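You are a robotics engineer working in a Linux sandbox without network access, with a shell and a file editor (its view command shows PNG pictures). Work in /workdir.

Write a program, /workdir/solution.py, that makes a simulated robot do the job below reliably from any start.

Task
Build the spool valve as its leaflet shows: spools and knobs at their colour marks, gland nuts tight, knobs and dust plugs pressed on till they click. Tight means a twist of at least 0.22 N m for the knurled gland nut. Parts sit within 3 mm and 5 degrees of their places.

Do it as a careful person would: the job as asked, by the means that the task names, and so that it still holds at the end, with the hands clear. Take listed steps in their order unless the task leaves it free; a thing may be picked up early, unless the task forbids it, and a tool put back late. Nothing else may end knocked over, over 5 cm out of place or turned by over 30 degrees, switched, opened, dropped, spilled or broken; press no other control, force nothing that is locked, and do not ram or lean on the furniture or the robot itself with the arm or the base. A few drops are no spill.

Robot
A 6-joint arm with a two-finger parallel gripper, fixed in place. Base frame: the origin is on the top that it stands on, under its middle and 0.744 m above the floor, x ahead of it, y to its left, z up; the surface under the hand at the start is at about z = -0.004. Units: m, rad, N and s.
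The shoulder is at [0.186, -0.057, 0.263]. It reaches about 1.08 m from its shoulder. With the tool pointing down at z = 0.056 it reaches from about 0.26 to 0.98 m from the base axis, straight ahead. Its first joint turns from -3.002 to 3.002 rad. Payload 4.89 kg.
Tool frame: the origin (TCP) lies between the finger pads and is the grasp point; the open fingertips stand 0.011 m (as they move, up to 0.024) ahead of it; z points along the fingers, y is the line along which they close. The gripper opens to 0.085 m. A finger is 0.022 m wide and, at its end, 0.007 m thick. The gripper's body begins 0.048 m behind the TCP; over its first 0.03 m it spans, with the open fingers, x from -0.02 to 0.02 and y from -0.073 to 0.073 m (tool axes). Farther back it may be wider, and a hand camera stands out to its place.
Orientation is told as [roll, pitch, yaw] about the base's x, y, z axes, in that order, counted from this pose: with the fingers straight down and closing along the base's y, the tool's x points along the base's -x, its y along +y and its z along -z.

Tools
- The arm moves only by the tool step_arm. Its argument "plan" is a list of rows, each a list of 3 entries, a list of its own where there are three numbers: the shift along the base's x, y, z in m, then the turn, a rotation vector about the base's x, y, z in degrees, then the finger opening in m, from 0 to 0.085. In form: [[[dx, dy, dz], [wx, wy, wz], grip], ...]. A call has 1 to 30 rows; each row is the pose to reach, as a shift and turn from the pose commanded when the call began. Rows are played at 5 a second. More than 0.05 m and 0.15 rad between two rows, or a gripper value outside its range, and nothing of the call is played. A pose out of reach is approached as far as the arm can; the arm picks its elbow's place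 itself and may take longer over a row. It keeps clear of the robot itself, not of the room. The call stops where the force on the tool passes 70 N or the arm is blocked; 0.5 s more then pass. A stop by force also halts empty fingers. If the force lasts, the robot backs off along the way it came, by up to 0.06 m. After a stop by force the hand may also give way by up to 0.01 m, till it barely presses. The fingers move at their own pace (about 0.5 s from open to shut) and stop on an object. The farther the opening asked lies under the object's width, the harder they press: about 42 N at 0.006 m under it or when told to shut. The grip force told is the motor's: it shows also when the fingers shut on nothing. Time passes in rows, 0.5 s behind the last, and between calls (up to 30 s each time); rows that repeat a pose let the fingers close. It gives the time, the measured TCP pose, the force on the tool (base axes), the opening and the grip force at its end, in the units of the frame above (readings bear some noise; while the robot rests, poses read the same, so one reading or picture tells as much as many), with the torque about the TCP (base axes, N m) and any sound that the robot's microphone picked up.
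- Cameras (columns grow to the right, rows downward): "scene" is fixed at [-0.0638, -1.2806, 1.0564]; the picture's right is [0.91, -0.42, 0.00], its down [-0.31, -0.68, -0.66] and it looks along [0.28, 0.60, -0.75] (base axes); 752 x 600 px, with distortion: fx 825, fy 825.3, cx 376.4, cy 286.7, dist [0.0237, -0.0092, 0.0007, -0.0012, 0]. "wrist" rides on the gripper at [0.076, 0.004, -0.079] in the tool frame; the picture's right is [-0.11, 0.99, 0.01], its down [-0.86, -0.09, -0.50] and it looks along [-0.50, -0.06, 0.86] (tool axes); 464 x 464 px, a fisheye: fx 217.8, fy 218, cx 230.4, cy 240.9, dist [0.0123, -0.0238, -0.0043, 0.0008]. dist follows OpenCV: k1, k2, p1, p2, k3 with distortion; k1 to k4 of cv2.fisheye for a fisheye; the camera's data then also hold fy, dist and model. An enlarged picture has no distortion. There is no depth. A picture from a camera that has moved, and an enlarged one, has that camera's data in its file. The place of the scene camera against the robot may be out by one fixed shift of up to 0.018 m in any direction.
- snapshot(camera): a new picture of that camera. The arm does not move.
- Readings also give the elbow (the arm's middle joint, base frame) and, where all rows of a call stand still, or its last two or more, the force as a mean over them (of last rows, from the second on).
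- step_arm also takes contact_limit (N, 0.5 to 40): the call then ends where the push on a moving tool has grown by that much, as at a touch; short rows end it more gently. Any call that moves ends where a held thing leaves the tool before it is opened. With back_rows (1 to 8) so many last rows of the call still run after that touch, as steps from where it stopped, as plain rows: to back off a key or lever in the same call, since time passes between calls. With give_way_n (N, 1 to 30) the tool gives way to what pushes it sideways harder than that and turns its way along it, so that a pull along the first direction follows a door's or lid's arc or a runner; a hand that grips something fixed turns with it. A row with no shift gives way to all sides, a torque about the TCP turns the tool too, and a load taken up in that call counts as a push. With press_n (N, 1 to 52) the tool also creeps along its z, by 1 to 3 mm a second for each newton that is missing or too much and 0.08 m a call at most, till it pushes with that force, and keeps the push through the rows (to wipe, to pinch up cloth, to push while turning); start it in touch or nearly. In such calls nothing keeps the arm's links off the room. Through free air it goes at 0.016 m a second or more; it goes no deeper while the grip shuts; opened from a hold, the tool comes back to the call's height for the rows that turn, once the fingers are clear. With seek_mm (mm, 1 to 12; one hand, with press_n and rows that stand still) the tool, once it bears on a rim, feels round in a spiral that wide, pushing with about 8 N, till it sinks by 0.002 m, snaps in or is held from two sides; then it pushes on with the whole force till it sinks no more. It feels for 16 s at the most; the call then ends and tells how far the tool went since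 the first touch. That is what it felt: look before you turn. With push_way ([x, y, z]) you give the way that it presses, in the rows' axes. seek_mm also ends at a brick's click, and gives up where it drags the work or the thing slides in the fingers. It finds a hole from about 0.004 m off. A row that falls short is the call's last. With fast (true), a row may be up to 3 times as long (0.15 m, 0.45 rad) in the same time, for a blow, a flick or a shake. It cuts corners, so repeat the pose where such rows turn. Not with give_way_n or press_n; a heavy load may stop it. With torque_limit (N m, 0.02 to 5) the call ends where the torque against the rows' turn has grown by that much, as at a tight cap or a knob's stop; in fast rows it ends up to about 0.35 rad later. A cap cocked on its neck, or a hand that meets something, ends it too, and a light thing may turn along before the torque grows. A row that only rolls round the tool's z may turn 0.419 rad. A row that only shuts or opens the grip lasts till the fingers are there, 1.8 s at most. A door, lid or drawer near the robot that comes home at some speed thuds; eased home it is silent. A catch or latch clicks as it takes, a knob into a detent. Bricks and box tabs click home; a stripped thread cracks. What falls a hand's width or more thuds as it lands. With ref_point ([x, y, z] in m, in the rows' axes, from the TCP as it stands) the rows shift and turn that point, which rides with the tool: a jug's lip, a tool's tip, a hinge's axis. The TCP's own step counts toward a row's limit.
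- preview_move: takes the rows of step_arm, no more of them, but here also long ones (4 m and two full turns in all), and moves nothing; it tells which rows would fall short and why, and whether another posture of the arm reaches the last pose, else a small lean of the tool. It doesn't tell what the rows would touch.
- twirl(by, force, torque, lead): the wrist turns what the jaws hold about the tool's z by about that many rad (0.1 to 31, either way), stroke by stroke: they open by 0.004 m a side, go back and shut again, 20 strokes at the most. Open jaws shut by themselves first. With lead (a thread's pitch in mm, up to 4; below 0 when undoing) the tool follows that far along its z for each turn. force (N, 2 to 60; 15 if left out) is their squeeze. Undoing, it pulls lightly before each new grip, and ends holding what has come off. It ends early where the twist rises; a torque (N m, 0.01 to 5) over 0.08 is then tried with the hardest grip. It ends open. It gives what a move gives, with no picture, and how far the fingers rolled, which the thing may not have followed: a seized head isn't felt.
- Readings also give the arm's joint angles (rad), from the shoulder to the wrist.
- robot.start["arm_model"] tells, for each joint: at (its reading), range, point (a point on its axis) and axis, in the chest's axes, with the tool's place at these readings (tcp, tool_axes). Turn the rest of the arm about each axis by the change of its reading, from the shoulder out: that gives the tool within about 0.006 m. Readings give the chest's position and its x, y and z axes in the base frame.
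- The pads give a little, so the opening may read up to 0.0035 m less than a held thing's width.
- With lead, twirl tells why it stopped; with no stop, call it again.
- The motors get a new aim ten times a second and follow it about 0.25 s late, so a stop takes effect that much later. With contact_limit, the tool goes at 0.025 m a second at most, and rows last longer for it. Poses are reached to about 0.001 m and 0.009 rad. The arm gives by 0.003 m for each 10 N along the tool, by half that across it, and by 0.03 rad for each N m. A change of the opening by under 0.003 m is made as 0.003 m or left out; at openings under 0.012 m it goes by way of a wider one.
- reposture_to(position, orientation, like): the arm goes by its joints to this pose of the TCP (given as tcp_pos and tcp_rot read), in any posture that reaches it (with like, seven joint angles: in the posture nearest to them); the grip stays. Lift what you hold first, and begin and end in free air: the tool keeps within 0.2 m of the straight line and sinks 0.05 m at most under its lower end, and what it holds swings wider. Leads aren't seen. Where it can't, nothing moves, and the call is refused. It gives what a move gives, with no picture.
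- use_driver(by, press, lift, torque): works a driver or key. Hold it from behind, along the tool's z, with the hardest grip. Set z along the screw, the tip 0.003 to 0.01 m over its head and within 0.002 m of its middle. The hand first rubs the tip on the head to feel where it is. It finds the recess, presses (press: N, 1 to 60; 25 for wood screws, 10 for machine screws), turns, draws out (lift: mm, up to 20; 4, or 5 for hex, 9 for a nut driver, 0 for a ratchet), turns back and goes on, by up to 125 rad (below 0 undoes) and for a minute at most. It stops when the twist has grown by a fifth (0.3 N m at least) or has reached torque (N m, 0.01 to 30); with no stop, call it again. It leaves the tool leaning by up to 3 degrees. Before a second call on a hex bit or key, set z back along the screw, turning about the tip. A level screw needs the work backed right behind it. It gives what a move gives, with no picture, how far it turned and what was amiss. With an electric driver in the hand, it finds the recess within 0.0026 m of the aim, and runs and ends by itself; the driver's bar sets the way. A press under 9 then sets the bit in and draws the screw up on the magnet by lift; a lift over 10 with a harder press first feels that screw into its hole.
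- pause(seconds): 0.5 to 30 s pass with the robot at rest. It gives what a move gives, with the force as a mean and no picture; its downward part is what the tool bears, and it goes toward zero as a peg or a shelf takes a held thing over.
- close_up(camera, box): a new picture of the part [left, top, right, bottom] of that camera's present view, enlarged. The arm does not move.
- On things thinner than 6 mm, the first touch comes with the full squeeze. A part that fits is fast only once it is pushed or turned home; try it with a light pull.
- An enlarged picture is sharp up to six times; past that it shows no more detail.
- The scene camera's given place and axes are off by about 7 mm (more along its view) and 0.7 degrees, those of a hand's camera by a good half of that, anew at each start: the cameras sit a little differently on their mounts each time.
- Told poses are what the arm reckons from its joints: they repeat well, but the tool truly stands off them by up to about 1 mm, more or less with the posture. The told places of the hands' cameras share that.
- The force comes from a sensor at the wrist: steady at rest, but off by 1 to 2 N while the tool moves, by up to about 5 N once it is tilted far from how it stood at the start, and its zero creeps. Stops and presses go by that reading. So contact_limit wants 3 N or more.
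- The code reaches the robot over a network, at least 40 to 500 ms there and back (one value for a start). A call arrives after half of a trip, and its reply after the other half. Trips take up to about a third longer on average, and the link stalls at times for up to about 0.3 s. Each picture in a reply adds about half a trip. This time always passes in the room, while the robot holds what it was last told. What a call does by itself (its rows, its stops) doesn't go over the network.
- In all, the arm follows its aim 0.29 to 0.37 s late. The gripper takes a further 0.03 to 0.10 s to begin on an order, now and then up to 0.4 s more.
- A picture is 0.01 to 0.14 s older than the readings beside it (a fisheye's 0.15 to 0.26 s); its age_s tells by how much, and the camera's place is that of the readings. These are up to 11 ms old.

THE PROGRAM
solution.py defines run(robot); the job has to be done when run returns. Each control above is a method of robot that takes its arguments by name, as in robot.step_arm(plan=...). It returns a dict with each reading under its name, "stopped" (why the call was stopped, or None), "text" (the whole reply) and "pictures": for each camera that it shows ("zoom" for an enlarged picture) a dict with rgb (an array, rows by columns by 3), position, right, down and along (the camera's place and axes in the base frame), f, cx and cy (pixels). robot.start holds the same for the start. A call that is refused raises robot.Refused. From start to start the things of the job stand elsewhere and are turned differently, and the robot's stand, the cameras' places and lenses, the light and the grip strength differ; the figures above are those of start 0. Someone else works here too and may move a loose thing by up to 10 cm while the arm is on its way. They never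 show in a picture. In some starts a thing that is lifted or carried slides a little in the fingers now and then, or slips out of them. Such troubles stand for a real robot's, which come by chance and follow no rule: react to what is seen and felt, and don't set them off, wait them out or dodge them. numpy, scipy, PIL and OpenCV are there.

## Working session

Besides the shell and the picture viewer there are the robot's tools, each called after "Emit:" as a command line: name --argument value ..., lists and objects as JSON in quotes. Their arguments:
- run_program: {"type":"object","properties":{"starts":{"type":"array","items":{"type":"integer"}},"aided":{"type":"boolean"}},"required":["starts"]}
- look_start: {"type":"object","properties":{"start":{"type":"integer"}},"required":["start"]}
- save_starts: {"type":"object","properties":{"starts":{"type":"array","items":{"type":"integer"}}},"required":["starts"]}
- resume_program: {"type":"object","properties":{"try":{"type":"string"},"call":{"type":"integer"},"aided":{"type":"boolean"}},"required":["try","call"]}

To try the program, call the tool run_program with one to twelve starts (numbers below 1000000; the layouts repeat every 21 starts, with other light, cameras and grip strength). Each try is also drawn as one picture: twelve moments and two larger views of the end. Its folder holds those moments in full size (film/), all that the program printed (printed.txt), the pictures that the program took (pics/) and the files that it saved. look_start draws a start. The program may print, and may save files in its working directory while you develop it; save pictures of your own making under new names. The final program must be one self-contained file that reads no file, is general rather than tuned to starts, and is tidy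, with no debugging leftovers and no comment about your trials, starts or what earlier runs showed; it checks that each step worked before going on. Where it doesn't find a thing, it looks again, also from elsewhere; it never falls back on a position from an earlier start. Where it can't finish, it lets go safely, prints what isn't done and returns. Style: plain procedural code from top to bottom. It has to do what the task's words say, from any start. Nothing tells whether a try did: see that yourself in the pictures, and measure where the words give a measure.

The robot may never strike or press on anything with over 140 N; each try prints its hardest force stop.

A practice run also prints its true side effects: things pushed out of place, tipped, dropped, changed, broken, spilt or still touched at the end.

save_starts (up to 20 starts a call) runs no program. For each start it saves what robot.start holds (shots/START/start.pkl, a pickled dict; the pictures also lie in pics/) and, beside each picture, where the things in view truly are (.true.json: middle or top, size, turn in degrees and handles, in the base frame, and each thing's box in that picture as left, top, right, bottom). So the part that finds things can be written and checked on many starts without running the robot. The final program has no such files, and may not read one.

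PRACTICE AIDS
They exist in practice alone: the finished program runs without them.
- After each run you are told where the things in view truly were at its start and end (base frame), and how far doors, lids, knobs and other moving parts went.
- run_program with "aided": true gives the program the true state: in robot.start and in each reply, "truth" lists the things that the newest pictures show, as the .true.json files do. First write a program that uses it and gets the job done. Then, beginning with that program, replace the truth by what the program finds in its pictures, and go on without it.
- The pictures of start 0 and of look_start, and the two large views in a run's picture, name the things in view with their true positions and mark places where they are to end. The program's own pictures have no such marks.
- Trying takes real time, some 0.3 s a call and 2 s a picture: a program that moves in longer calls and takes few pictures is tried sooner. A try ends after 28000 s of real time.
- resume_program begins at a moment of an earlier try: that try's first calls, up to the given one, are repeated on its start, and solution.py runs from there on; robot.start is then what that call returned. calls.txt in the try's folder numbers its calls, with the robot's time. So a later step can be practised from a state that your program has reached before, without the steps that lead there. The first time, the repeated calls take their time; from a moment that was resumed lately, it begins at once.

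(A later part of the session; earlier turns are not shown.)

Emit:
run_program --starts '[0,1,2,4,5,6,7,8,9]' --aided true

```text
start 0: the program ran to its end; ended at 204 s after 105 calls; force stops 0; side effects: none; picture: runs/013_start0/film.png
truly, at the start (base frame, m): steel sleeve middle [0.302, -0.198, 0.021], turned -122.0 degrees; brass guide bush middle [0.365, -0.27, 0.001], turned 87.0 degrees; seal ring middle [0.493, -0.476, 0.0], turned 166.0 degrees; red-banded spool middle [0.458, -0.284, 0.052], turned 12.0 degrees; steel sleeve middle [0.197, -0.388, 0.021], turned -59.0 degrees; brass guide bush middle [0.452, -0.574, 0.001], turned -69.0 degrees; seal ring middle [0.387, -0.659, 0.0], turned -107.0 degrees; yellow-banded spool middle [0.438, -0.333, 0.052], turned -106.0 degrees; steel sleeve middle [0.217, -0.329, 0.021], turned 73.0 degrees; brass guide bush middle [0.227, -0.238, 0.001], turned 16.0 degrees; seal ring middle [0.543, -0.7, 0.0], turned 35.0 degrees; green-banded spool middle [0.479, -0.235, 0.052], turned 93.0 degrees; knurled gland nut middle [0.279, -0.844, 0.006], turned 167.0 degrees; red knob middle [0.309, -0.485, 0.01], turned -132.0 degrees; knurled gland nut middle [0.344, -0.698, 0.006], turned 63.0 degrees; yellow knob middle [0.256, -0.698, 0.01], turned -57.0 degrees
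truly, at the end (base frame, m): steel sleeve middle [0.387, -0.41, 0.029], turned -116.0 degrees; brass guide bush middle [0.365, -0.27, 0.001], turned 87.0 degrees; seal ring middle [0.493, -0.476, 0.0], turned 166.0 degrees; red-banded spool middle [0.458, -0.284, 0.052], turned 12.0 degrees; steel sleeve middle [0.197, -0.388, 0.021], turned -59.0 degrees; brass guide bush middle [0.452, -0.574, 0.001], turned -69.0 degrees; seal ring middle [0.387, -0.659, 0.0], turned -107.0 degrees; yellow-banded spool middle [0.438, -0.333, 0.052], turned -106.0 degrees; steel sleeve middle [0.392, -0.475, 0.029], turned 61.0 degrees; brass guide bush middle [0.227, -0.238, 0.001], turned 16.0 degrees; seal ring middle [0.543, -0.7, 0.0], turned 35.0 degrees; green-banded spool middle [0.479, -0.235, 0.052], turned 93.0 degrees; knurled gland nut middle [0.279, -0.844, 0.006], turned 167.0 degrees; red knob middle [0.309, -0.485, 0.01], turned -132.0 degrees; knurled gland nut middle [0.344, -0.698, 0.006], turned 63.0 degrees; yellow knob middle [0.256, -0.698, 0.01], turned -57.0 degrees
there is no room to take the sleeve at green

start 1: the program ran to its end; ended at 944 s after 355 calls; force stops 0; side effects: none; picture: runs/013_start1/film.png
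truly, at the start (base frame, m): steel sleeve middle [0.466, -0.657, 0.023], turned 84.0 degrees; brass guide bush middle [0.432, -0.696, 0.003], turned -118.0 degrees; seal ring middle [0.397, -0.595, 0.002], turned -96.0 degrees; red-banded spool middle [0.383, -0.328, 0.053], turned -88.0 degrees; steel sleeve middle [0.453, -0.328, 0.023], turned -35.0 degrees; brass guide bush middle [0.445, -0.621, 0.003], turned -56.0 degrees; seal ring middle [0.372, -0.439, 0.002], turned 171.0 degrees; yellow-banded spool middle [0.4, -0.278, 0.053], turned 161.0 degrees; steel sleeve middle [0.3, -0.348, 0.023], turned 11.0 degrees; brass guide bush middle [0.399, -0.554, 0.003], turned 1.0 degrees; seal ring middle [0.217, -0.583, 0.002], turned -111.0 degrees; green-banded spool middle [0.366, -0.378, 0.053], turned -68.0 degrees; knurled gland nut middle [0.169, -0.865, 0.008], turned 134.0 degrees; red knob middle [0.201, -0.766, 0.011], turned -74.0 degrees; knurled gland nut middle [0.184, -0.674, 0.008], turned 89.0 degrees; yellow knob middle [0.376, -0.859, 0.011], turned 117.0 degrees
truly, at the end (base frame, m): red-banded spool middle [0.345, -0.538, 0.055], turned -88.0 degrees; seal ring middle [0.347, -0.604, 0.07], turned -178.0 degrees; yellow-banded spool middle [0.347, -0.603, 0.055], turned 166.0 degrees; green-banded spool middle [0.349, -0.669, 0.055], turned -68.0 degrees; knurled gland nut middle [0.347, -0.603, 0.069], turned -45.0 degrees; red knob middle [0.345, -0.538, 0.107], turned -74.0 degrees; knurled gland nut middle [0.344, -0.538, 0.069], turned -107.0 degrees; yellow knob middle [0.347, -0.604, 0.107], turned 77.0 degrees; knurled gland nut middle [0.349, -0.668, 0.069], turned 129.0 degrees; green knob middle [0.272, -0.683, 0.011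], turned 45.0 degrees; dust plug middle [0.311, -0.452, 0.007], turned -130.0 degrees; dust plug middle [0.391, -0.757, 0.007], turned -31.0 degrees; valve leaflet middle [0.633, -0.59, 0.134], turned -83.0 degrees; spool holder middle [0.383, -0.328, 0.012], turned -109.0 degrees
there is no room to take the knob at green

start 2: the program ran to its end; ended at 1116 s after 407 calls; force stops 0; side effects: none; picture: runs/013_start2/film.png
truly, at the start (base frame, m): steel sleeve middle [0.401, -0.625, 0.016], turned 11.0 degrees; brass guide bush middle [0.173, -0.641, -0.004], turned -150.0 degrees; seal ring middle [0.458, -0.567, -0.005], turned -134.0 degrees; red-banded spool middle [0.405, -0.335, 0.047], turned -12.0 degrees; steel sleeve middle [0.438, -0.439, 0.016], turned -51.0 degrees; brass guide bush middle [0.131, -0.373, -0.004], turned -116.0 degrees; seal ring middle [0.426, -0.716, -0.005], turned 8.0 degrees; yellow-banded spool middle [0.411, -0.227, 0.047], turned -135.0 degrees; steel sleeve middle [0.254, -0.346, 0.016], turned 96.0 degrees; brass guide bush middle [0.329, -0.363, -0.004], turned 29.0 degrees; seal ring middle [0.148, -0.272, -0.005], turned -133.0 degrees; green-banded spool middle [0.408, -0.281, 0.047], turned 101.0 degrees; knurled gland nut middle [0.224, -0.896, 0.001], turned -67.0 degrees; red knob middle [0.359, -0.746, 0.005], turned 23.0 degrees; knurled gland nut middle [0.288, -0.78, 0.001], turned -72.0 degrees; yellow knob middle [0.155, -0.794, 0.005], turned 166.0 degrees
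truly, at the end (base frame, m): red-banded spool middle [0.334, -0.473, 0.049], turned -12.0 degrees; yellow-banded spool middle [0.331, -0.54, 0.049], turned -135.0 degrees; green-banded spool middle [0.328, -0.606, 0.049], turned 101.0 degrees; knurled gland nut middle [0.328, -0.606, 0.063], turned -179.0 degrees; red knob middle [0.334, -0.473, 0.103], turned 23.0 degrees; knurled gland nut middle [0.334, -0.473, 0.063], turned -117.0 degrees; yellow knob middle [0.331, -0.54, 0.103], turned 166.0 degrees; knurled gland nut middle [0.331, -0.54, 0.063], turned -29.0 degrees; green knob middle [0.328, -0.606, 0.103], turned -168.0 degrees; dust plug middle [0.281, -0.571, 0.054], turned 99.0 degrees; dust plug middle [0.283, -0.504, 0.054], turned 54.0 degrees; valve leaflet middle [0.602, -0.618, 0.119], turned -92.0 degrees; spool holder middle [0.408, -0.281, 0.006], turned -93.0 degrees

start 4: the program ran to its end; ended at 1080 s after 407 calls; force stops 0; side effects: none; picture: runs/013_start4/film.png
truly, at the start (base frame, m): steel sleeve middle [0.229, -0.417, 0.02], turned 58.0 degrees; brass guide bush middle [0.369, -0.551, 0.0], turned 109.0 degrees; seal ring middle [0.367, -0.627, 0.0], turned 172.0 degrees; red-banded spool middle [0.386, -0.424, 0.051], turned 77.0 degrees; steel sleeve middle [0.311, -0.299, 0.02], turned 38.0 degrees; brass guide bush middle [0.395, -0.885, 0.0], turned -29.0 degrees; seal ring middle [0.106, -0.618, 0.0], turned -3.0 degrees; yellow-banded spool middle [0.381, -0.371, 0.051], turned 69.0 degrees; steel sleeve middle [0.127, -0.464, 0.02], turned -36.0 degrees; brass guide bush middle [0.118, -0.838, 0.0], turned -152.0 degrees; seal ring middle [0.359, -0.757, 0.0], turned -149.0 degrees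; green-banded spool middle [0.377, -0.318, 0.051], turned 82.0 degrees; knurled gland nut middle [0.179, -0.762, 0.005], turned 137.0 degrees; red knob middle [0.095, -0.798, 0.009], turned -97.0 degrees; knurled gland nut middle [0.32, -0.878, 0.005], turned -88.0 degrees; yellow knob middle [0.168, -0.457, 0.009], turned 96.0 degrees
truly, at the end (base frame, m): red-banded spool middle [0.28, -0.564, 0.053], turned 76.0 degrees; yellow-banded spool middle [0.275, -0.63, 0.053], turned 90.0 degrees; green-banded spool middle [0.27, -0.696, 0.053], turned 81.0 degrees; knurled gland nut middle [0.28, -0.564, 0.067], turned 5.0 degrees; red knob middle [0.28, -0.564, 0.106], turned -97.0 degrees; knurled gland nut middle [0.275, -0.63, 0.067], turned 124.0 degrees; yellow knob middle [0.275, -0.63, 0.106], turned 96.0 degrees; knurled gland nut middle [0.27, -0.696, 0.067], turned 52.0 degrees; green knob middle [0.27, -0.696, 0.106], turned 79.0 degrees; dust plug middle [0.224, -0.66, 0.057], turned 163.0 degrees; dust plug middle [0.229, -0.594, 0.057], turned -96.0 degrees; valve leaflet middle [0.552, -0.557, 0.136], turned -97.0 degrees; spool holder middle [0.381, -0.371, 0.01], turned -85.0 degrees

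start 5: the program ran to its end; ended at 990 s after 385 calls; force stops 0; side effects: none; picture: runs/013_start5/film.png
truly, at the start (base frame, m): steel sleeve middle [0.416, -0.272, 0.015], turned 10.0 degrees; brass guide bush middle [0.408, -0.009, -0.005], turned -21.0 degrees; seal ring middle [0.169, -0.195, -0.006], turned 172.0 degrees; red-banded spool middle [0.349, -0.034, 0.046], turned 27.0 degrees; steel sleeve middle [0.406, -0.448, 0.015], turned -7.0 degrees; brass guide bush middle [0.415, -0.396, -0.005], turned -139.0 degrees; seal ring middle [0.216, -0.29, -0.006], turned 66.0 degrees; yellow-banded spool middle [0.331, -0.14, 0.046], turned 139.0 degrees; steel sleeve middle [0.406, -0.337, 0.015], turned 113.0 degrees; brass guide bush middle [0.483, -0.629, -0.005], turned 21.0 degrees; seal ring middle [0.246, -0.687, -0.006], turned -89.0 degrees; green-banded spool middle [0.34, -0.087, 0.046], turned -25.0 degrees; knurled gland nut middle [0.268, -0.506, 0.0], turned 22.0 degrees; red knob middle [0.349, -0.647, 0.004], turned -93.0 degrees; knurled gland nut middle [0.154, -0.328, 0.0], turned 56.0 degrees; yellow knob middle [0.393, -0.55, 0.004], turned 118.0 degrees
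truly, at the end (base frame, m): yellow-banded spool middle [0.328, -0.341, 0.048], turned 120.0 degrees; knurled gland nut middle [0.328, -0.341, 0.062], turned 91.0 degrees; red knob middle [0.326, -0.275, 0.101], turned -94.0 degrees; knurled gland nut middle [0.326, -0.275, 0.062], turned 150.0 degrees; yellow knob middle [0.328, -0.341, 0.101], turned 119.0 degrees; knurled gland nut middle [0.33, -0.407, 0.062], turned -24.0 degrees; green knob middle [0.33, -0.407, 0.101], turned 57.0 degrees; dust plug middle [0.278, -0.309, 0.053], turned 54.0 degrees; dust plug middle [0.28, -0.375, 0.053], turned 13.0 degrees; valve leaflet middle [0.6, -0.326, 0.127], turned -97.0 degrees; spool holder middle [0.34, -0.087, 0.005], turned -99.0 degrees

start 6: the program ran to its end; ended at 1040 s after 387 calls; force stops 0; side effects: none; picture: runs/013_start6/film.png
truly, at the start (base frame, m): steel sleeve middle [0.173, -0.325, 0.018], turned 45.0 degrees; brass guide bush middle [0.179, -0.426, -0.002], turned -165.0 degrees; seal ring middle [0.149, -0.846, -0.003], turned -158.0 degrees; red-banded spool middle [0.393, -0.361, 0.048], turned -17.0 degrees; steel sleeve middle [0.314, -0.336, 0.018], turned -134.0 degrees; brass guide bush middle [0.179, -0.687, -0.002], turned 86.0 degrees; seal ring middle [0.186, -0.618, -0.003], turned -135.0 degrees; yellow-banded spool middle [0.396, -0.414, 0.048], turned 179.0 degrees; steel sleeve middle [0.21, -0.272, 0.018], turned 166.0 degrees; brass guide bush middle [0.212, -0.566, -0.002], turned -68.0 degrees; seal ring middle [0.37, -0.491, -0.003], turned 116.0 degrees; green-banded spool middle [0.389, -0.308, 0.048], turned -132.0 degrees; knurled gland nut middle [0.401, -0.768, 0.003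], turned -141.0 degrees; red knob middle [0.242, -0.751, 0.007], turned 85.0 degrees; knurled gland nut middle [0.152, -0.77, 0.003], turned 62.0 degrees; yellow knob middle [0.127, -0.502, 0.007], turned -76.0 degrees
truly, at the end (base frame, m): red-banded spool middle [0.307, -0.491, 0.05], turned -16.0 degrees; yellow-banded spool middle [0.309, -0.557, 0.05], turned 178.0 degrees; green-banded spool middle [0.31, -0.622, 0.05], turned -131.0 degrees; knurled gland nut middle [0.309, -0.557, 0.064], turned 32.0 degrees; red knob middle [0.307, -0.491, 0.103], turned 45.0 degrees; knurled gland nut middle [0.307, -0.491, 0.064], turned -136.0 degrees; yellow knob middle [0.309, -0.557, 0.103], turned -76.0 degrees; knurled gland nut middle [0.31, -0.622, 0.064], turned -50.0 degrees; green knob middle [0.31, -0.622, 0.103], turned -9.0 degrees; dust plug middle [0.26, -0.525, 0.055], turned -40.0 degrees; dust plug middle [0.261, -0.59, 0.055], turned 110.0 degrees; spool holder middle [0.393, -0.361, 0.007], turned -86.0 degrees; valve leaflet middle [0.602, -0.615, 0.131], turned -91.0 degrees

start 7: the program ran to its end; ended at 312 s after 133 calls; force stops 0; side effects: none; picture: runs/013_start7/film.png
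truly, at the start (base frame, m): steel sleeve middle [0.604, 0.024, 0.016], turned 48.0 degrees; brass guide bush middle [0.334, -0.022, -0.004], turned -86.0 degrees; seal ring middle [0.341, 0.112, -0.005], turned -33.0 degrees; red-banded spool middle [0.39, 0.158, 0.046], turned 112.0 degrees; steel sleeve middle [0.623, -0.022, 0.016], turned 21.0 degrees; brass guide bush middle [0.462, -0.141, -0.004], turned -29.0 degrees; seal ring middle [0.76, -0.097, -0.005], turned -143.0 degrees; yellow-banded spool middle [0.424, 0.117, 0.046], turned -66.0 degrees; steel sleeve middle [0.42, -0.058, 0.016], turned -31.0 degrees; brass guide bush middle [0.418, 0.241, -0.004], turned -50.0 degrees; seal ring middle [0.612, -0.267, -0.005], turned 79.0 degrees; green-banded spool middle [0.457, 0.077, 0.046], turned -126.0 degrees; knurled gland nut middle [0.671, -0.179, 0.001], turned -44.0 degrees; red knob middle [0.548, -0.291, 0.004], turned 93.0 degrees; knurled gland nut middle [0.614, -0.178, 0.001], turned 139.0 degrees; yellow knob middle [0.726, -0.288, 0.004], turned 33.0 degrees
truly, at the end (base frame, m): steel sleeve middle [0.491, -0.019, 0.023], turned -35.0 degrees; brass guide bush middle [0.334, -0.022, -0.004], turned -86.0 degrees; seal ring middle [0.341, 0.112, -0.005], turned -33.0 degrees; red-banded spool middle [0.39, 0.158, 0.046], turned 112.0 degrees; steel sleeve middle [0.537, -0.065, 0.023], turned -18.0 degrees; brass guide bush middle [0.462, -0.141, -0.004], turned -29.0 degrees; seal ring middle [0.76, -0.097, -0.005], turned -143.0 degrees; yellow-banded spool middle [0.424, 0.117, 0.046], turned -66.0 degrees; steel sleeve middle [0.412, -0.108, 0.003], turned -10.0 degrees; brass guide bush middle [0.418, 0.241, -0.004],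 turned -50.0 degrees; seal ring middle [0.612, -0.267, -0.005], turned 79.0 degrees; green-banded spool middle [0.457, 0.077, 0.046], turned -126.0 degrees; knurled gland nut middle [0.671, -0.179, 0.001], turned -44.0 degrees; red knob middle [0.548, -0.291, 0.004], turned 93.0 degrees; knurled gland nut middle [0.614, -0.178, 0.001], turned 139.0 degrees; yellow knob middle [0.726, -0.288, 0.004], turned 33.0 degrees
there is no room to take the sleeve at green

start 8: the program ran to its end; ended at 1177 s after 511 calls; force stops 0; side effects: none; picture: runs/013_start8/film.png
truly, at the start (base frame, m): steel sleeve middle [0.792, -0.246, 0.017], turned 125.0 degrees; brass guide bush middle [0.47, -0.04, -0.003], turned 15.0 degrees; seal ring middle [0.697, -0.131, -0.004], turned 16.0 degrees; red-banded spool middle [0.513, 0.019, 0.047], turned 66.0 degrees; steel sleeve middle [0.474, -0.194, 0.017], turned -147.0 degrees; brass guide bush middle [0.778, -0.536, -0.003], turned 136.0 degrees; seal ring middle [0.871, -0.332, -0.004], turned -93.0 degrees; yellow-banded spool middle [0.595, -0.05, 0.047], turned -121.0 degrees; steel sleeve middle [0.389, -0.114, 0.017], turned 164.0 degrees; brass guide bush middle [0.427, -0.134, -0.003], turned -54.0 degrees; seal ring middle [0.642, -0.34, -0.004], turned 155.0 degrees; green-banded spool middle [0.554, -0.015, 0.047], turned -72.0 degrees; knurled gland nut middle [0.529, -0.273, 0.002], turned -32.0 degrees; red knob middle [0.769, -0.337, 0.005], turned 17.0 degrees; knurled gland nut middle [0.841, -0.485, 0.002], turned 43.0 degrees; yellow knob middle [0.631, -0.433, 0.005], turned 134.0 degrees
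truly, at the end (base frame, m): red-banded spool middle [0.631, -0.162, 0.049], turned 65.0 degrees; yellow-banded spool middle [0.679, -0.207, 0.049], turned -120.0 degrees; green-banded spool middle [0.728, -0.252, 0.049], turned -72.0 degrees; knurled gland nut middle [0.632, -0.162, 0.063], turned 153.0 degrees; red knob middle [0.632, -0.162, 0.102], turned -55.0 degrees; knurled gland nut middle [0.68, -0.207, 0.063], turned -153.0 degrees; yellow knob middle [0.636, -0.414, 0.004], turned -139.0 degrees; knurled gland nut middle [0.728, -0.252, 0.063], turned -132.0 degrees; green knob middle [0.752, -0.474, 0.005], turned 75.0 degrees; dust plug middle [0.804, -0.569, 0.001], turned -114.0 degrees; dust plug middle [0.87, -0.406, 0.001], turned 7.0 degrees; wooden caddy middle [0.28, 0.106, 0.005], turned -38.0 degrees; spool holder middle [0.554, -0.015, 0.006], turned -40.0 degrees; cleaner bottle middle [0.192, 0.303, 0.037], turned -43.0 degrees; care kit leaflet middle [0.342, 0.501, 0.129], turned -43.0 degrees; dusting brush middle [0.108, 0.274, 0.036], turned -31.0 degrees
the knob at yellow was not found

start 9: the program ran to its end; ended at 1040 s after 366 calls; force stops 0; side effects: none; picture: runs/013_start9/film.png
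truly, at the start (base frame, m): steel sleeve middle [0.331, -0.191, 0.022], turned -71.0 degrees; brass guide bush middle [0.183, -0.227, 0.003], turned -58.0 degrees; seal ring middle [0.316, -0.729, 0.002], turned -159.0 degrees; red-banded spool middle [0.417, -0.315, 0.052], turned 90.0 degrees; steel sleeve middle [0.327, -0.329, 0.022], turned -169.0 degrees; brass guide bush middle [0.406, -0.734, 0.003], turned -98.0 degrees; seal ring middle [0.353, -0.254, 0.002], turned 146.0 degrees; yellow-banded spool middle [0.399, -0.363, 0.052], turned 126.0 degrees; steel sleeve middle [0.211, -0.385, 0.022], turned 35.0 degrees; brass guide bush middle [0.412, -0.492, 0.003], turned -120.0 degrees; seal ring middle [0.294, -0.376, 0.002], turned -160.0 degrees; green-banded spool middle [0.435, -0.267, 0.052], turned 80.0 degrees; knurled gland nut middle [0.238, -0.767, 0.008], turned -134.0 degrees; red knob middle [0.296, -0.797, 0.011], turned 84.0 degrees; knurled gland nut middle [0.272, -0.697, 0.008], turned 163.0 degrees; yellow knob middle [0.124, -0.66, 0.011], turned 72.0 degrees
truly, at the end (base frame, m): red-banded spool middle [0.307, -0.46, 0.053], turned 91.0 degrees; yellow-banded spool middle [0.303, -0.523, 0.054], turned 126.0 degrees; green-banded spool middle [0.299, -0.586, 0.053], turned 80.0 degrees; knurled gland nut middle [0.308, -0.459, 0.067], turned -77.0 degrees; red knob middle [0.307, -0.46, 0.105], turned 83.0 degrees; knurled gland nut middle [0.299, -0.586, 0.067], turned -133.0 degrees; yellow knob middle [0.303, -0.523, 0.105], turned 72.0 degrees; knurled gland nut middle [0.303, -0.523, 0.067], turned -143.0 degrees; green knob middle [0.299, -0.586, 0.105], turned 112.0 degrees; dust plug middle [0.255, -0.551, 0.058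], turned 79.0 degrees; dust plug middle [0.259, -0.488, 0.058], turned 67.0 degrees; spool holder middle [0.417, -0.315, 0.012], turned -110.0 degrees; valve leaflet middle [0.604, -0.55, 0.131], turned -94.0 degrees
```

```bash
cd /workdir && ls && wc -l src/*.py dev/*.py && cat src/10_head.py src/20_geom.py
```

```text
__pycache__
build.sh
dev
pics
runs
shots
solution.py
src
start0
v
    85 src/10_head.py
   242 src/20_geom.py
   192 src/30_arm.py
    76 src/40_look.py
   140 src/50_body.py
   251 src/60_find.py
   226 src/70_pick.py
   171 src/80_fit.py
    33 src/90_run.py
    57 dev/cal0.py
    32 dev/circ.py
    54 dev/common.py
     8 dev/lg.py
    92 dev/lib0.py
    16 dev/mont.py
    18 dev/prof.py
    44 dev/prof2.py
     9 dev/show.py
    24 dev/survey_main.py
    13 dev/t1.py
     9 dev/t10.py
    20 dev/t11.py
    10 dev/t12.py
    16 dev/t13.py
     8 dev/t2.py
    12 dev/t3.py
     5 dev/t4.py
    27 dev/t5.py
    20 dev/t6.py
     6 dev/t7.py
    23 dev/t8.py
    20 dev/t9.py
    48 dev/wrap.py
  2007 total
"""Builds the three-spool valve in the leaflet's order.

Sleeves, spools, guide bushes, seal rings, gland nuts, knobs, dust plugs.
Lengths are in metres unless a table says millimetres. A pose is a pair of
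a position and a matrix whose columns are the axes, both in the base frame.
"""
import functools
import itertools

import cv2
import numpy as np
from scipy.ndimage import distance_transform_edt, gaussian_filter1d, maximum_filter
from scipy.optimize import least_squares
from scipy.spatial import cKDTree
from scipy.spatial.transform import Rotation

UP = np.array([0.0, 0.0, 1.0])

# Half sections of the parts: (radius, height above the foot) in millimetres.
SECTIONS = {
    "sleeve": [(7.9, 1), (8.9, 0), (11.5, 0), (12.4, 0.9), (12.4, 48.6), (11.5, 49.5), (8.9, 49.5), (7.9, 48.5)],
    "spool": [(0, 0), (6.8, 0), (7.6, 0.8), (7.6, 45.6), (6.9, 46.3), (4.6, 46.3), (4.6, 73.5), (4.7, 73.5),
              (4.7, 84.7), (4.6, 84.7), (4.6, 86.5), (3.75, 87.3), (3.75, 97.5), (2.8, 98.5), (0, 98.5)],
    "bush": [(5, 1), (6, 0), (11.5, 0), (12.4, 0.9), (12.4, 9.6), (11.5, 10.5), (6, 10.5), (5, 9.5)],
    "seal": [(5, 1), (6, 0), (11.6, 0), (12.45, 0.8), (12.45, 7.8), (11.6, 8.6), (6, 8.6), (5, 7.6)],
    "nut": [(5.3, 16.5), (16, 16.5), (16, 0), (19.2, 0), (19.8, 0.6), (19.8, 18.8), (18.65, 20), (6.25, 20),
            (5.3, 19)],
    "knob": [(0, 10), (4, 10), (4, 0), (9.6, 0), (11, 2), (12.55, 14.5), (11, 24.5), (5.5, 26.4), (0, 27)],
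    "plug": [(0, 0), (5.5, 0), (6.35, 1), (6.35, 7.2), (9.5, 7.2), (9.5, 18.4), (8.6, 19.2), (0, 19.2)],
    "neck": [(12.8, 0), (15.7, 0), (15.7, 9.5), (12.8, 9.5)],
    "port": [(0, 0), (7.3, 0), (7.3, 0.05), (0, 0.05)],
    "bore": [(12.8, 0), (38, 0), (38, 51), (12.8, 51)],
}
ORDER = ("sleeve", "spool", "bush", "seal", "nut", "knob", "plug")
SYMMETRIC = ("sleeve", "bush", "seal")
PRESSED = ("knob", "plug")

# How the parts look: hue and its leeway in degrees, least and most saturation; share of the outline that shows.
PAINTS = {"sleeve": (0, 180, 0.0, 0.28), "bush": (46, 17, 0.22, 0.72), "seal": (20, 9, 0.4, 1.0),
          "nut": (0, 180, 0.0, 0.6), "plug": (215, 17, 0.5, 1.0),
          "red": (355, 28, 0.42, 1.0), "yellow": (53, 24, 0.52, 1.0), "green": (138, 30, 0.38, 1.0)}
USUAL_SCORE = {"sleeve": 0.56, "spool": 0.42, "bush": 0.72, "seal": 0.72, "nut": 0.68, "knob": 0.72, "plug": 0.62}

# How a part is held, in millimetres: height of the hold above its foot, fingertips past that, width there.
HOLDS = {"sleeve": (42, 8, 24.8), "spool": (79, 8.5, 9.4), "bush": (6.5, 3.5, 24.8), "seal": (5.5, 3, 24.9),
         "nut": (13, 7, 39.6), "knob": (14.5, 8.5, 25), "plug": (14, 5, 19)}

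# Heights of a part's foot over the mouth of its neck or port, in millimetres:
# where it may first touch, where it is surely in, and where it is home.
DEPTHS = {"sleeve": (0, -8, -60.5), "spool": (0, -22, -60.5), "bush": (38, 20, -11), "seal": (38, 20, -0.5),
          "nut": (38, 1, -8.4), "knob": (38, 35.5, 28), "plug": (0, -1.2, -7.2)}
NUT_PITCH = 1.5
NUT_TORQUE = 0.32

# The spools' rack at scale 1.
RACK_HEIGHT = 0.0275
RACK_FLOOR = 0.0058

# The valve body at scale 1, from the middle colour mark: along the row, towards the necks, up.
MARK_PITCH = 0.065
MARK_SIZE = (0.0225, 0.012)
NECK_BACK = 0.034
NECK_RISE = 0.0095
BORE_DEPTH = 0.051
BODY_HEIGHT = 0.0592
PORTS = [(-0.0325, -0.0138, 0.0), (0.0325, -0.0138, 0.0)]
HUES = {"red": 355, "yellow": 45, "green": 130}

# The arm: TCP to the wrist's middle, wrist link, sideways offset, usable span, usable roll.
TOOL_LENGTH = 0.242
WRIST_LINK = 0.1
WRIST_OFFSET = 0.134
ARM_SPAN = (0.14, 0.803)
ROLL_RANGE = 2.85
BASE_BLOCK = (0.15, 0.215, 0.07)
TOOL_DOWN = np.diag([-1.0, 1.0, -1.0])

# Where the marks are viewed from to calibrate the wrist camera: swing, shift to the side, height.
CALIBRATION_VIEWS = [(0, 0, 0.2), (2.3, 0, 0.2), (2.3, 0, 0.08), (1.15, 0, 0.08), (0, 0.09, 0.12), (0, 0, 0.08),
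                     (0, -0.09, 0.12), (-1.15, 0, 0.08), (-2.3, 0, 0.08), (-2.3, 0, 0.17), (-0.4, 0.1, 0.16),
                     (-0.4, -0.1, 0.16)]


class Trouble(Exception):
    """A step could not be done."""


# ---------------------------------------------------------------- geometry

def unit(vectors):
    vectors = np.asarray(vectors, float)
    return vectors / np.maximum(np.linalg.norm(vectors, axis=-1, keepdims=True), 1e-12)


def turn(vector):
    return Rotation.from_rotvec(vector).as_matrix()


def turn_between(old, new):
    return Rotation.from_matrix(new @ old.T).as_rotvec()


def level(angle):
    return np.array([np.cos(angle), np.sin(angle), 0.0])


def bearing(vector):
    return float(np.arctan2(vector[1], vector[0]))


def wrapped(angle):
    return (angle + np.pi) % (2 * np.pi) - np.pi


def apart(a, b):
    """Distance between two points as seen from above."""
    return float(np.hypot(a[0] - b[0], a[1] - b[1]))


def at_height(point, z):
    return np.array([point[0], point[1], z])


def axes_round(axis):
    """Right-handed axes whose third one is the given one."""
    first = unit(np.cross(UP if abs(axis[2]) < 0.9 else [0.0, 1.0, 0.0], axis))
    return np.stack([first, np.cross(axis, first), axis], 1)


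def new_part(kind, scale, middle, axis=UP, colour=None):
    radius, length = np.max(SECTIONS[kind], 0) * scale / 1000
    return {"kind": kind, "colour": colour, "scale": scale, "radius": radius, "length": length,
            "middle": np.array(middle, float), "axis": np.array(axis, float)}


def foot_of(part):
    return part["middle"] - part["axis"] * part["length"] / 2


def top_of(part):
    return part["middle"] + part["axis"] * part["length"] / 2


def lies(part):
    return bool(abs(part["axis"][2]) < 0.7)


def section_of(part):
    """The half section in metres, with heights counted from the middle."""
    return np.array(SECTIONS[part["kind"]]) * part["scale"] / 1000 - [0, part["length"] / 2]


def depth_under(part):
    """How far the lowest point lies under the middle."""
    rise = part["axis"][2]
    return float(np.max(section_of(part) @ [np.sqrt(max(0.0, 1 - rise ** 2)), -rise]))


@functools.lru_cache(None)
def section_mask(kind):
    mask = np.zeros((1100, 400), np.uint8)
    cv2.fillPoly(mask, [np.round(np.array(SECTIONS[kind]) * 10 + [0, 20]).astype(np.int32)], 1)
    return cv2.erode(mask, np.ones((3, 3), np.uint8)) > 0


def inside(thing, points):
    """Which points lie in a part, or in a box given by middle, axes and half sizes."""
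    offset = points - thing["middle"]
    if "half" in thing:
        return (np.abs(offset @ thing["axes"]) < thing["half"]).all(-1)
    along = offset @ thing["axis"]
    out = np.sqrt(np.maximum((offset ** 2).sum(-1) - along ** 2, 0))
    rows = np.clip((along + thing["length"] / 2) * 1e4 / thing["scale"] + 20.5, 0, 1099).astype(int)
    columns = np.clip(out * 1e4 / thing["scale"] + 0.5, 0, 399).astype(int)
    return section_mask(thing["kind"])[rows, columns]


def in_sight(points, eye, things):
    rays = points[:, None] + np.geomspace(0.0006, 0.12, 40)[:, None] * unit(eye - points)[:, None]
    seen = np.ones(len(points), bool)
    for thing in things:
        seen &= ~inside(thing, rays).any(1)
    return seen


def outline(part, eye, spacing, screens=()):
    """Points, directions and weights of the edges of a part that are seen from eye."""
    section, axes = section_of(part), axes_round(part["axis"])
    local = (eye - part["middle"]) @ axes
    sides = np.roll(section, -1, 0) - section
    normals = unit(sides[:, ::-1] * [1, -1])
    pieces = []
    for k, (r, z) in enumerate(section):
        before, after = normals[k - 1], normals[k]
        angles = np.linspace(0, 2 * np.pi, int(2 * np.pi * r / spacing), endpoint=False)
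        c, s = np.cos(angles), np.sin(angles)
        to_eye = np.stack([local[0] * c + local[1] * s - r, 0 * c + local[2] - z], 1)
        first, second = to_eye @ before > 0, to_eye @ after > 0
        convex = before[0] * after[1] > before[1] * after[0]
        weight = 1.0 * (convex & (first != second)) + 0.3 * (first & second & (before @ after < 0.85))
        pieces.append(np.stack([r * c, r * s, 0 * c + z, -s, c, 0 * c, weight], 1))
        lever = after[0] * np.hypot(local[0], local[1])
        grazing = after[0] * r - after[1] * (local[2] - z)
        count = int(np.hypot(*sides[k]) / spacing + 0.5)
        if lever > abs(grazing) and count:
            line = section[k] + np.outer((np.arange(count) + 0.5) / count, sides[k])
            for sign in (-1, 1):
                spread = np.stack([level(bearing(local) + sign * np.arccos(grazing / lever)), UP])
                pieces.append(np.c_[line @ spread, np.tile(unit(sides[k]) @ spread, (count, 1)), np.ones(count)])
    edges = np.concatenate(pieces)
    edges = edges[edges[:, 6] > 0]
    points = part["middle"] + edges[:, :3] @ axes.T
    seen = in_sight(points, eye, [part, *screens])
    return points[seen], edges[seen, 3:6] @ axes.T, edges[seen, 6]


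# ---------------------------------------------------------------- pictures

def as_view(picture, error=np.zeros(6)):
    """A picture as a pinhole view, with the camera's mounting error taken out."""
    left, _, right = np.linalg.svd(np.stack([picture["right"], picture["down"], picture["along"]], 1))
    axes = left @ right
    return {"rgb": picture["rgb"], "f": picture["f"], "centre": np.array([picture["cx"], picture["cy"]]),
            "eye": picture["position"] + axes @ error[:3], "axes": axes @ turn(error[3:])}


def project(view, points):
    local = (points - view["eye"]) @ view["axes"]
    return view["centre"] + view["f"] * local[..., :2] / np.maximum(local[..., 2:], 1e-3)


def rays_of(view, pixels):
    flat = (np.asarray(pixels, float) - view["centre"]) / view["f"]
    return flat @ view["axes"][:, :2].T + view["axes"][:, 2]


def on_plane(view, pixels, z):
    rays = rays_of(view, pixels)
    return view["eye"] + rays * (z - view["eye"][2]) / np.minimum(rays[..., 2:], -1e-3)


def fisheye_pixels(lens, rays):
    """Where rays, given in the camera's axes, fall in the wrist picture."""
    out = np.maximum(np.hypot(rays[..., 0], rays[..., 1]), 1e-9)
    angle = np.arctan2(out, rays[..., 2])
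    bent = angle * np.polyval([*lens["dist"][::-1], 1], angle ** 2) / out
    return rays[..., :2] * bent[..., None] * [lens["f"], lens["fy"]] + [lens["cx"], lens["cy"]]


def sample(image, pixels):
    grid = np.asarray(pixels, np.float32).reshape(len(pixels), -1, 2)
    values = cv2.remap(image, grid, None, cv2.INTER_LINEAR, borderMode=cv2.BORDER_REPLICATE)
    return values.reshape(np.shape(pixels)[:-1] + image.shape[2:])


def prepare(view):
    """Adds the shades, the usable area and the field of edge directions to a view."""
    rgb = view["rgb"].astype(np.float32)
    view["shades"] = cv2.GaussianBlur(rgb, (0, 0), 0.8)
    dimmed = np.log(view["shades"] + 25)
    usable = view.get("usable", np.ones(rgb.shape[:2], np.uint8))
    view["usable"] = cv2.erode(usable, np.ones((7, 7), np.uint8), borderType=cv2.BORDER_CONSTANT, borderValue=0)
    gx, gy = (cv2.Sobel(dimmed, -1, *order, scale=0.125) for order in ((1, 0), (0, 1)))
    field = np.dstack([(gx * gx - gy * gy).sum(2), 2 * (gx * gy).sum(2)])
    power = np.linalg.norm(field, axis=2)
    view["grain"] = max(float(np.sqrt(np.median(power[view["usable"] > 0]))), 0.004)
    view["edges"] = field * (view["usable"] / (power + (4 * view["grain"]) ** 2))[..., None]
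    return view


def drawn(view, part, spacing, screens):
    """A part's outline in a view: points, pixels, normals in the picture, weights."""
    points, directions, weights = outline(part, view["eye"], spacing, [*screens, *view.get("screens", ())])
    pixels = project(view, points)
    along = unit(project(view, points + 1e-4 * directions) - pixels)
    return points, pixels, along[:, ::-1] * [1, -1], weights


def match(view, part, shifts, screens=(), spacing=0.003):
    """For each shift of a part: the outline length that lies on edges, and the length in view."""
    points, _, normals, weights = drawn(view, part, spacing, screens)
    if not len(points):
        return np.zeros(len(shifts)), np.zeros(len(shifts))
    local = np.float32((points - view["eye"]) @ view["axes"])[None] + np.float32(shifts @ view["axes"])[:, None]
    pixels = np.float32(view["centre"]) + np.float32(view["f"]) * local[..., :2] / np.maximum(local[..., 2:], 1e-3)
    doubled = np.stack([normals[:, 0] ** 2 - normals[:, 1] ** 2, 2 * normals[:, 0] * normals[:, 1]], 1)
    found = sample(view["edges"], pixels).reshape(len(shifts), -1) @ np.float32(doubled * weights[:, None]).ravel()
    return found * spacing, sample(view["usable"], pixels) @ weights * spacing


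def nearest_edges(view, pixels, normals, reach):
    """How far along each normal the likeliest edge lies, in pixels, and how clear it is (0 to 1)."""
    steps = np.arange(-2 * reach - 1.5, 2 * reach + 1.6, 0.25)
    lines = sample(view["shades"], pixels[:, None] + steps[:, None] * normals[:, None])
    slope = 4 * np.linalg.norm(gaussian_filter1d(lines, 2, axis=1, order=1), axis=2)
    peaks = slope * (slope == maximum_filter(slope, (1, 5))) / (lines.mean(2) + 25)
    clear = peaks ** 2 / (peaks ** 2 + (4 * view["grain"]) ** 2)
    best = (clear * peaks ** 0.3 * np.exp(-0.5 * (steps / reach) ** 2)).argmax(1)
    return steps[best], clear[np.arange(len(best)), best] * sample(view["usable"], pixels)


def refine(views, part, slides, turns=(), screens=()):
    """Slides and turns a part till its outline lies on the edges; "fit" tells how much of it does."""
    motions = np.array([[*way, 0, 0, 0] for way in slides] + [[0, 0, 0, *(30 * way)] for way in turns], float)
    part = dict(part, fit=0.0)
    for tolerance in (0.001, 0.0007, 0.0005, 0.0004, 0.0003, 0.0003):
        rows, misses, trust, hits, total = [], [], [], 0.0, 0.0
        for view in views:
            points, pixels, normals, weights = drawn(view, part, 0.0008, screens)
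            if not len(points):
                continue
            size = view["f"] / ((part["middle"] - view["eye"]) @ view["axes"][:, 2])
            reach = float(np.clip(tolerance * size, 1.0, 8.0))
            miss, clear = nearest_edges(view, pixels, normals, reach)
            moves = motions[:, None, :3] + np.cross(motions[:, None, 3:], points - part["middle"])
            rows.append(((project(view, points + 1e-5 * moves) - pixels) * normals).sum(2).T / 1e-5)
            misses.append(miss)
            trust.append(weights * clear / (1 + (miss / reach) ** 2) ** 2)
            hits += weights @ ((clear > 0.3) & (np.abs(miss) <= 1.5 * reach))
            total += weights @ sample(view["usable"], pixels)
        if total < 15:
            return dict(part, fit=0.0)
        rows, misses, trust = np.concatenate(rows), np.concatenate(misses), np.concatenate(trust)
        normal = rows.T * trust @ rows + 1e6 * np.eye(len(motions))
        step = np.linalg.solve(normal, rows.T * trust @ misses) @ motions
        part.update(middle=part["middle"] + step[:3], axis=turn(step[3:]) @ part["axis"], fit=hits / total)
    return part
```

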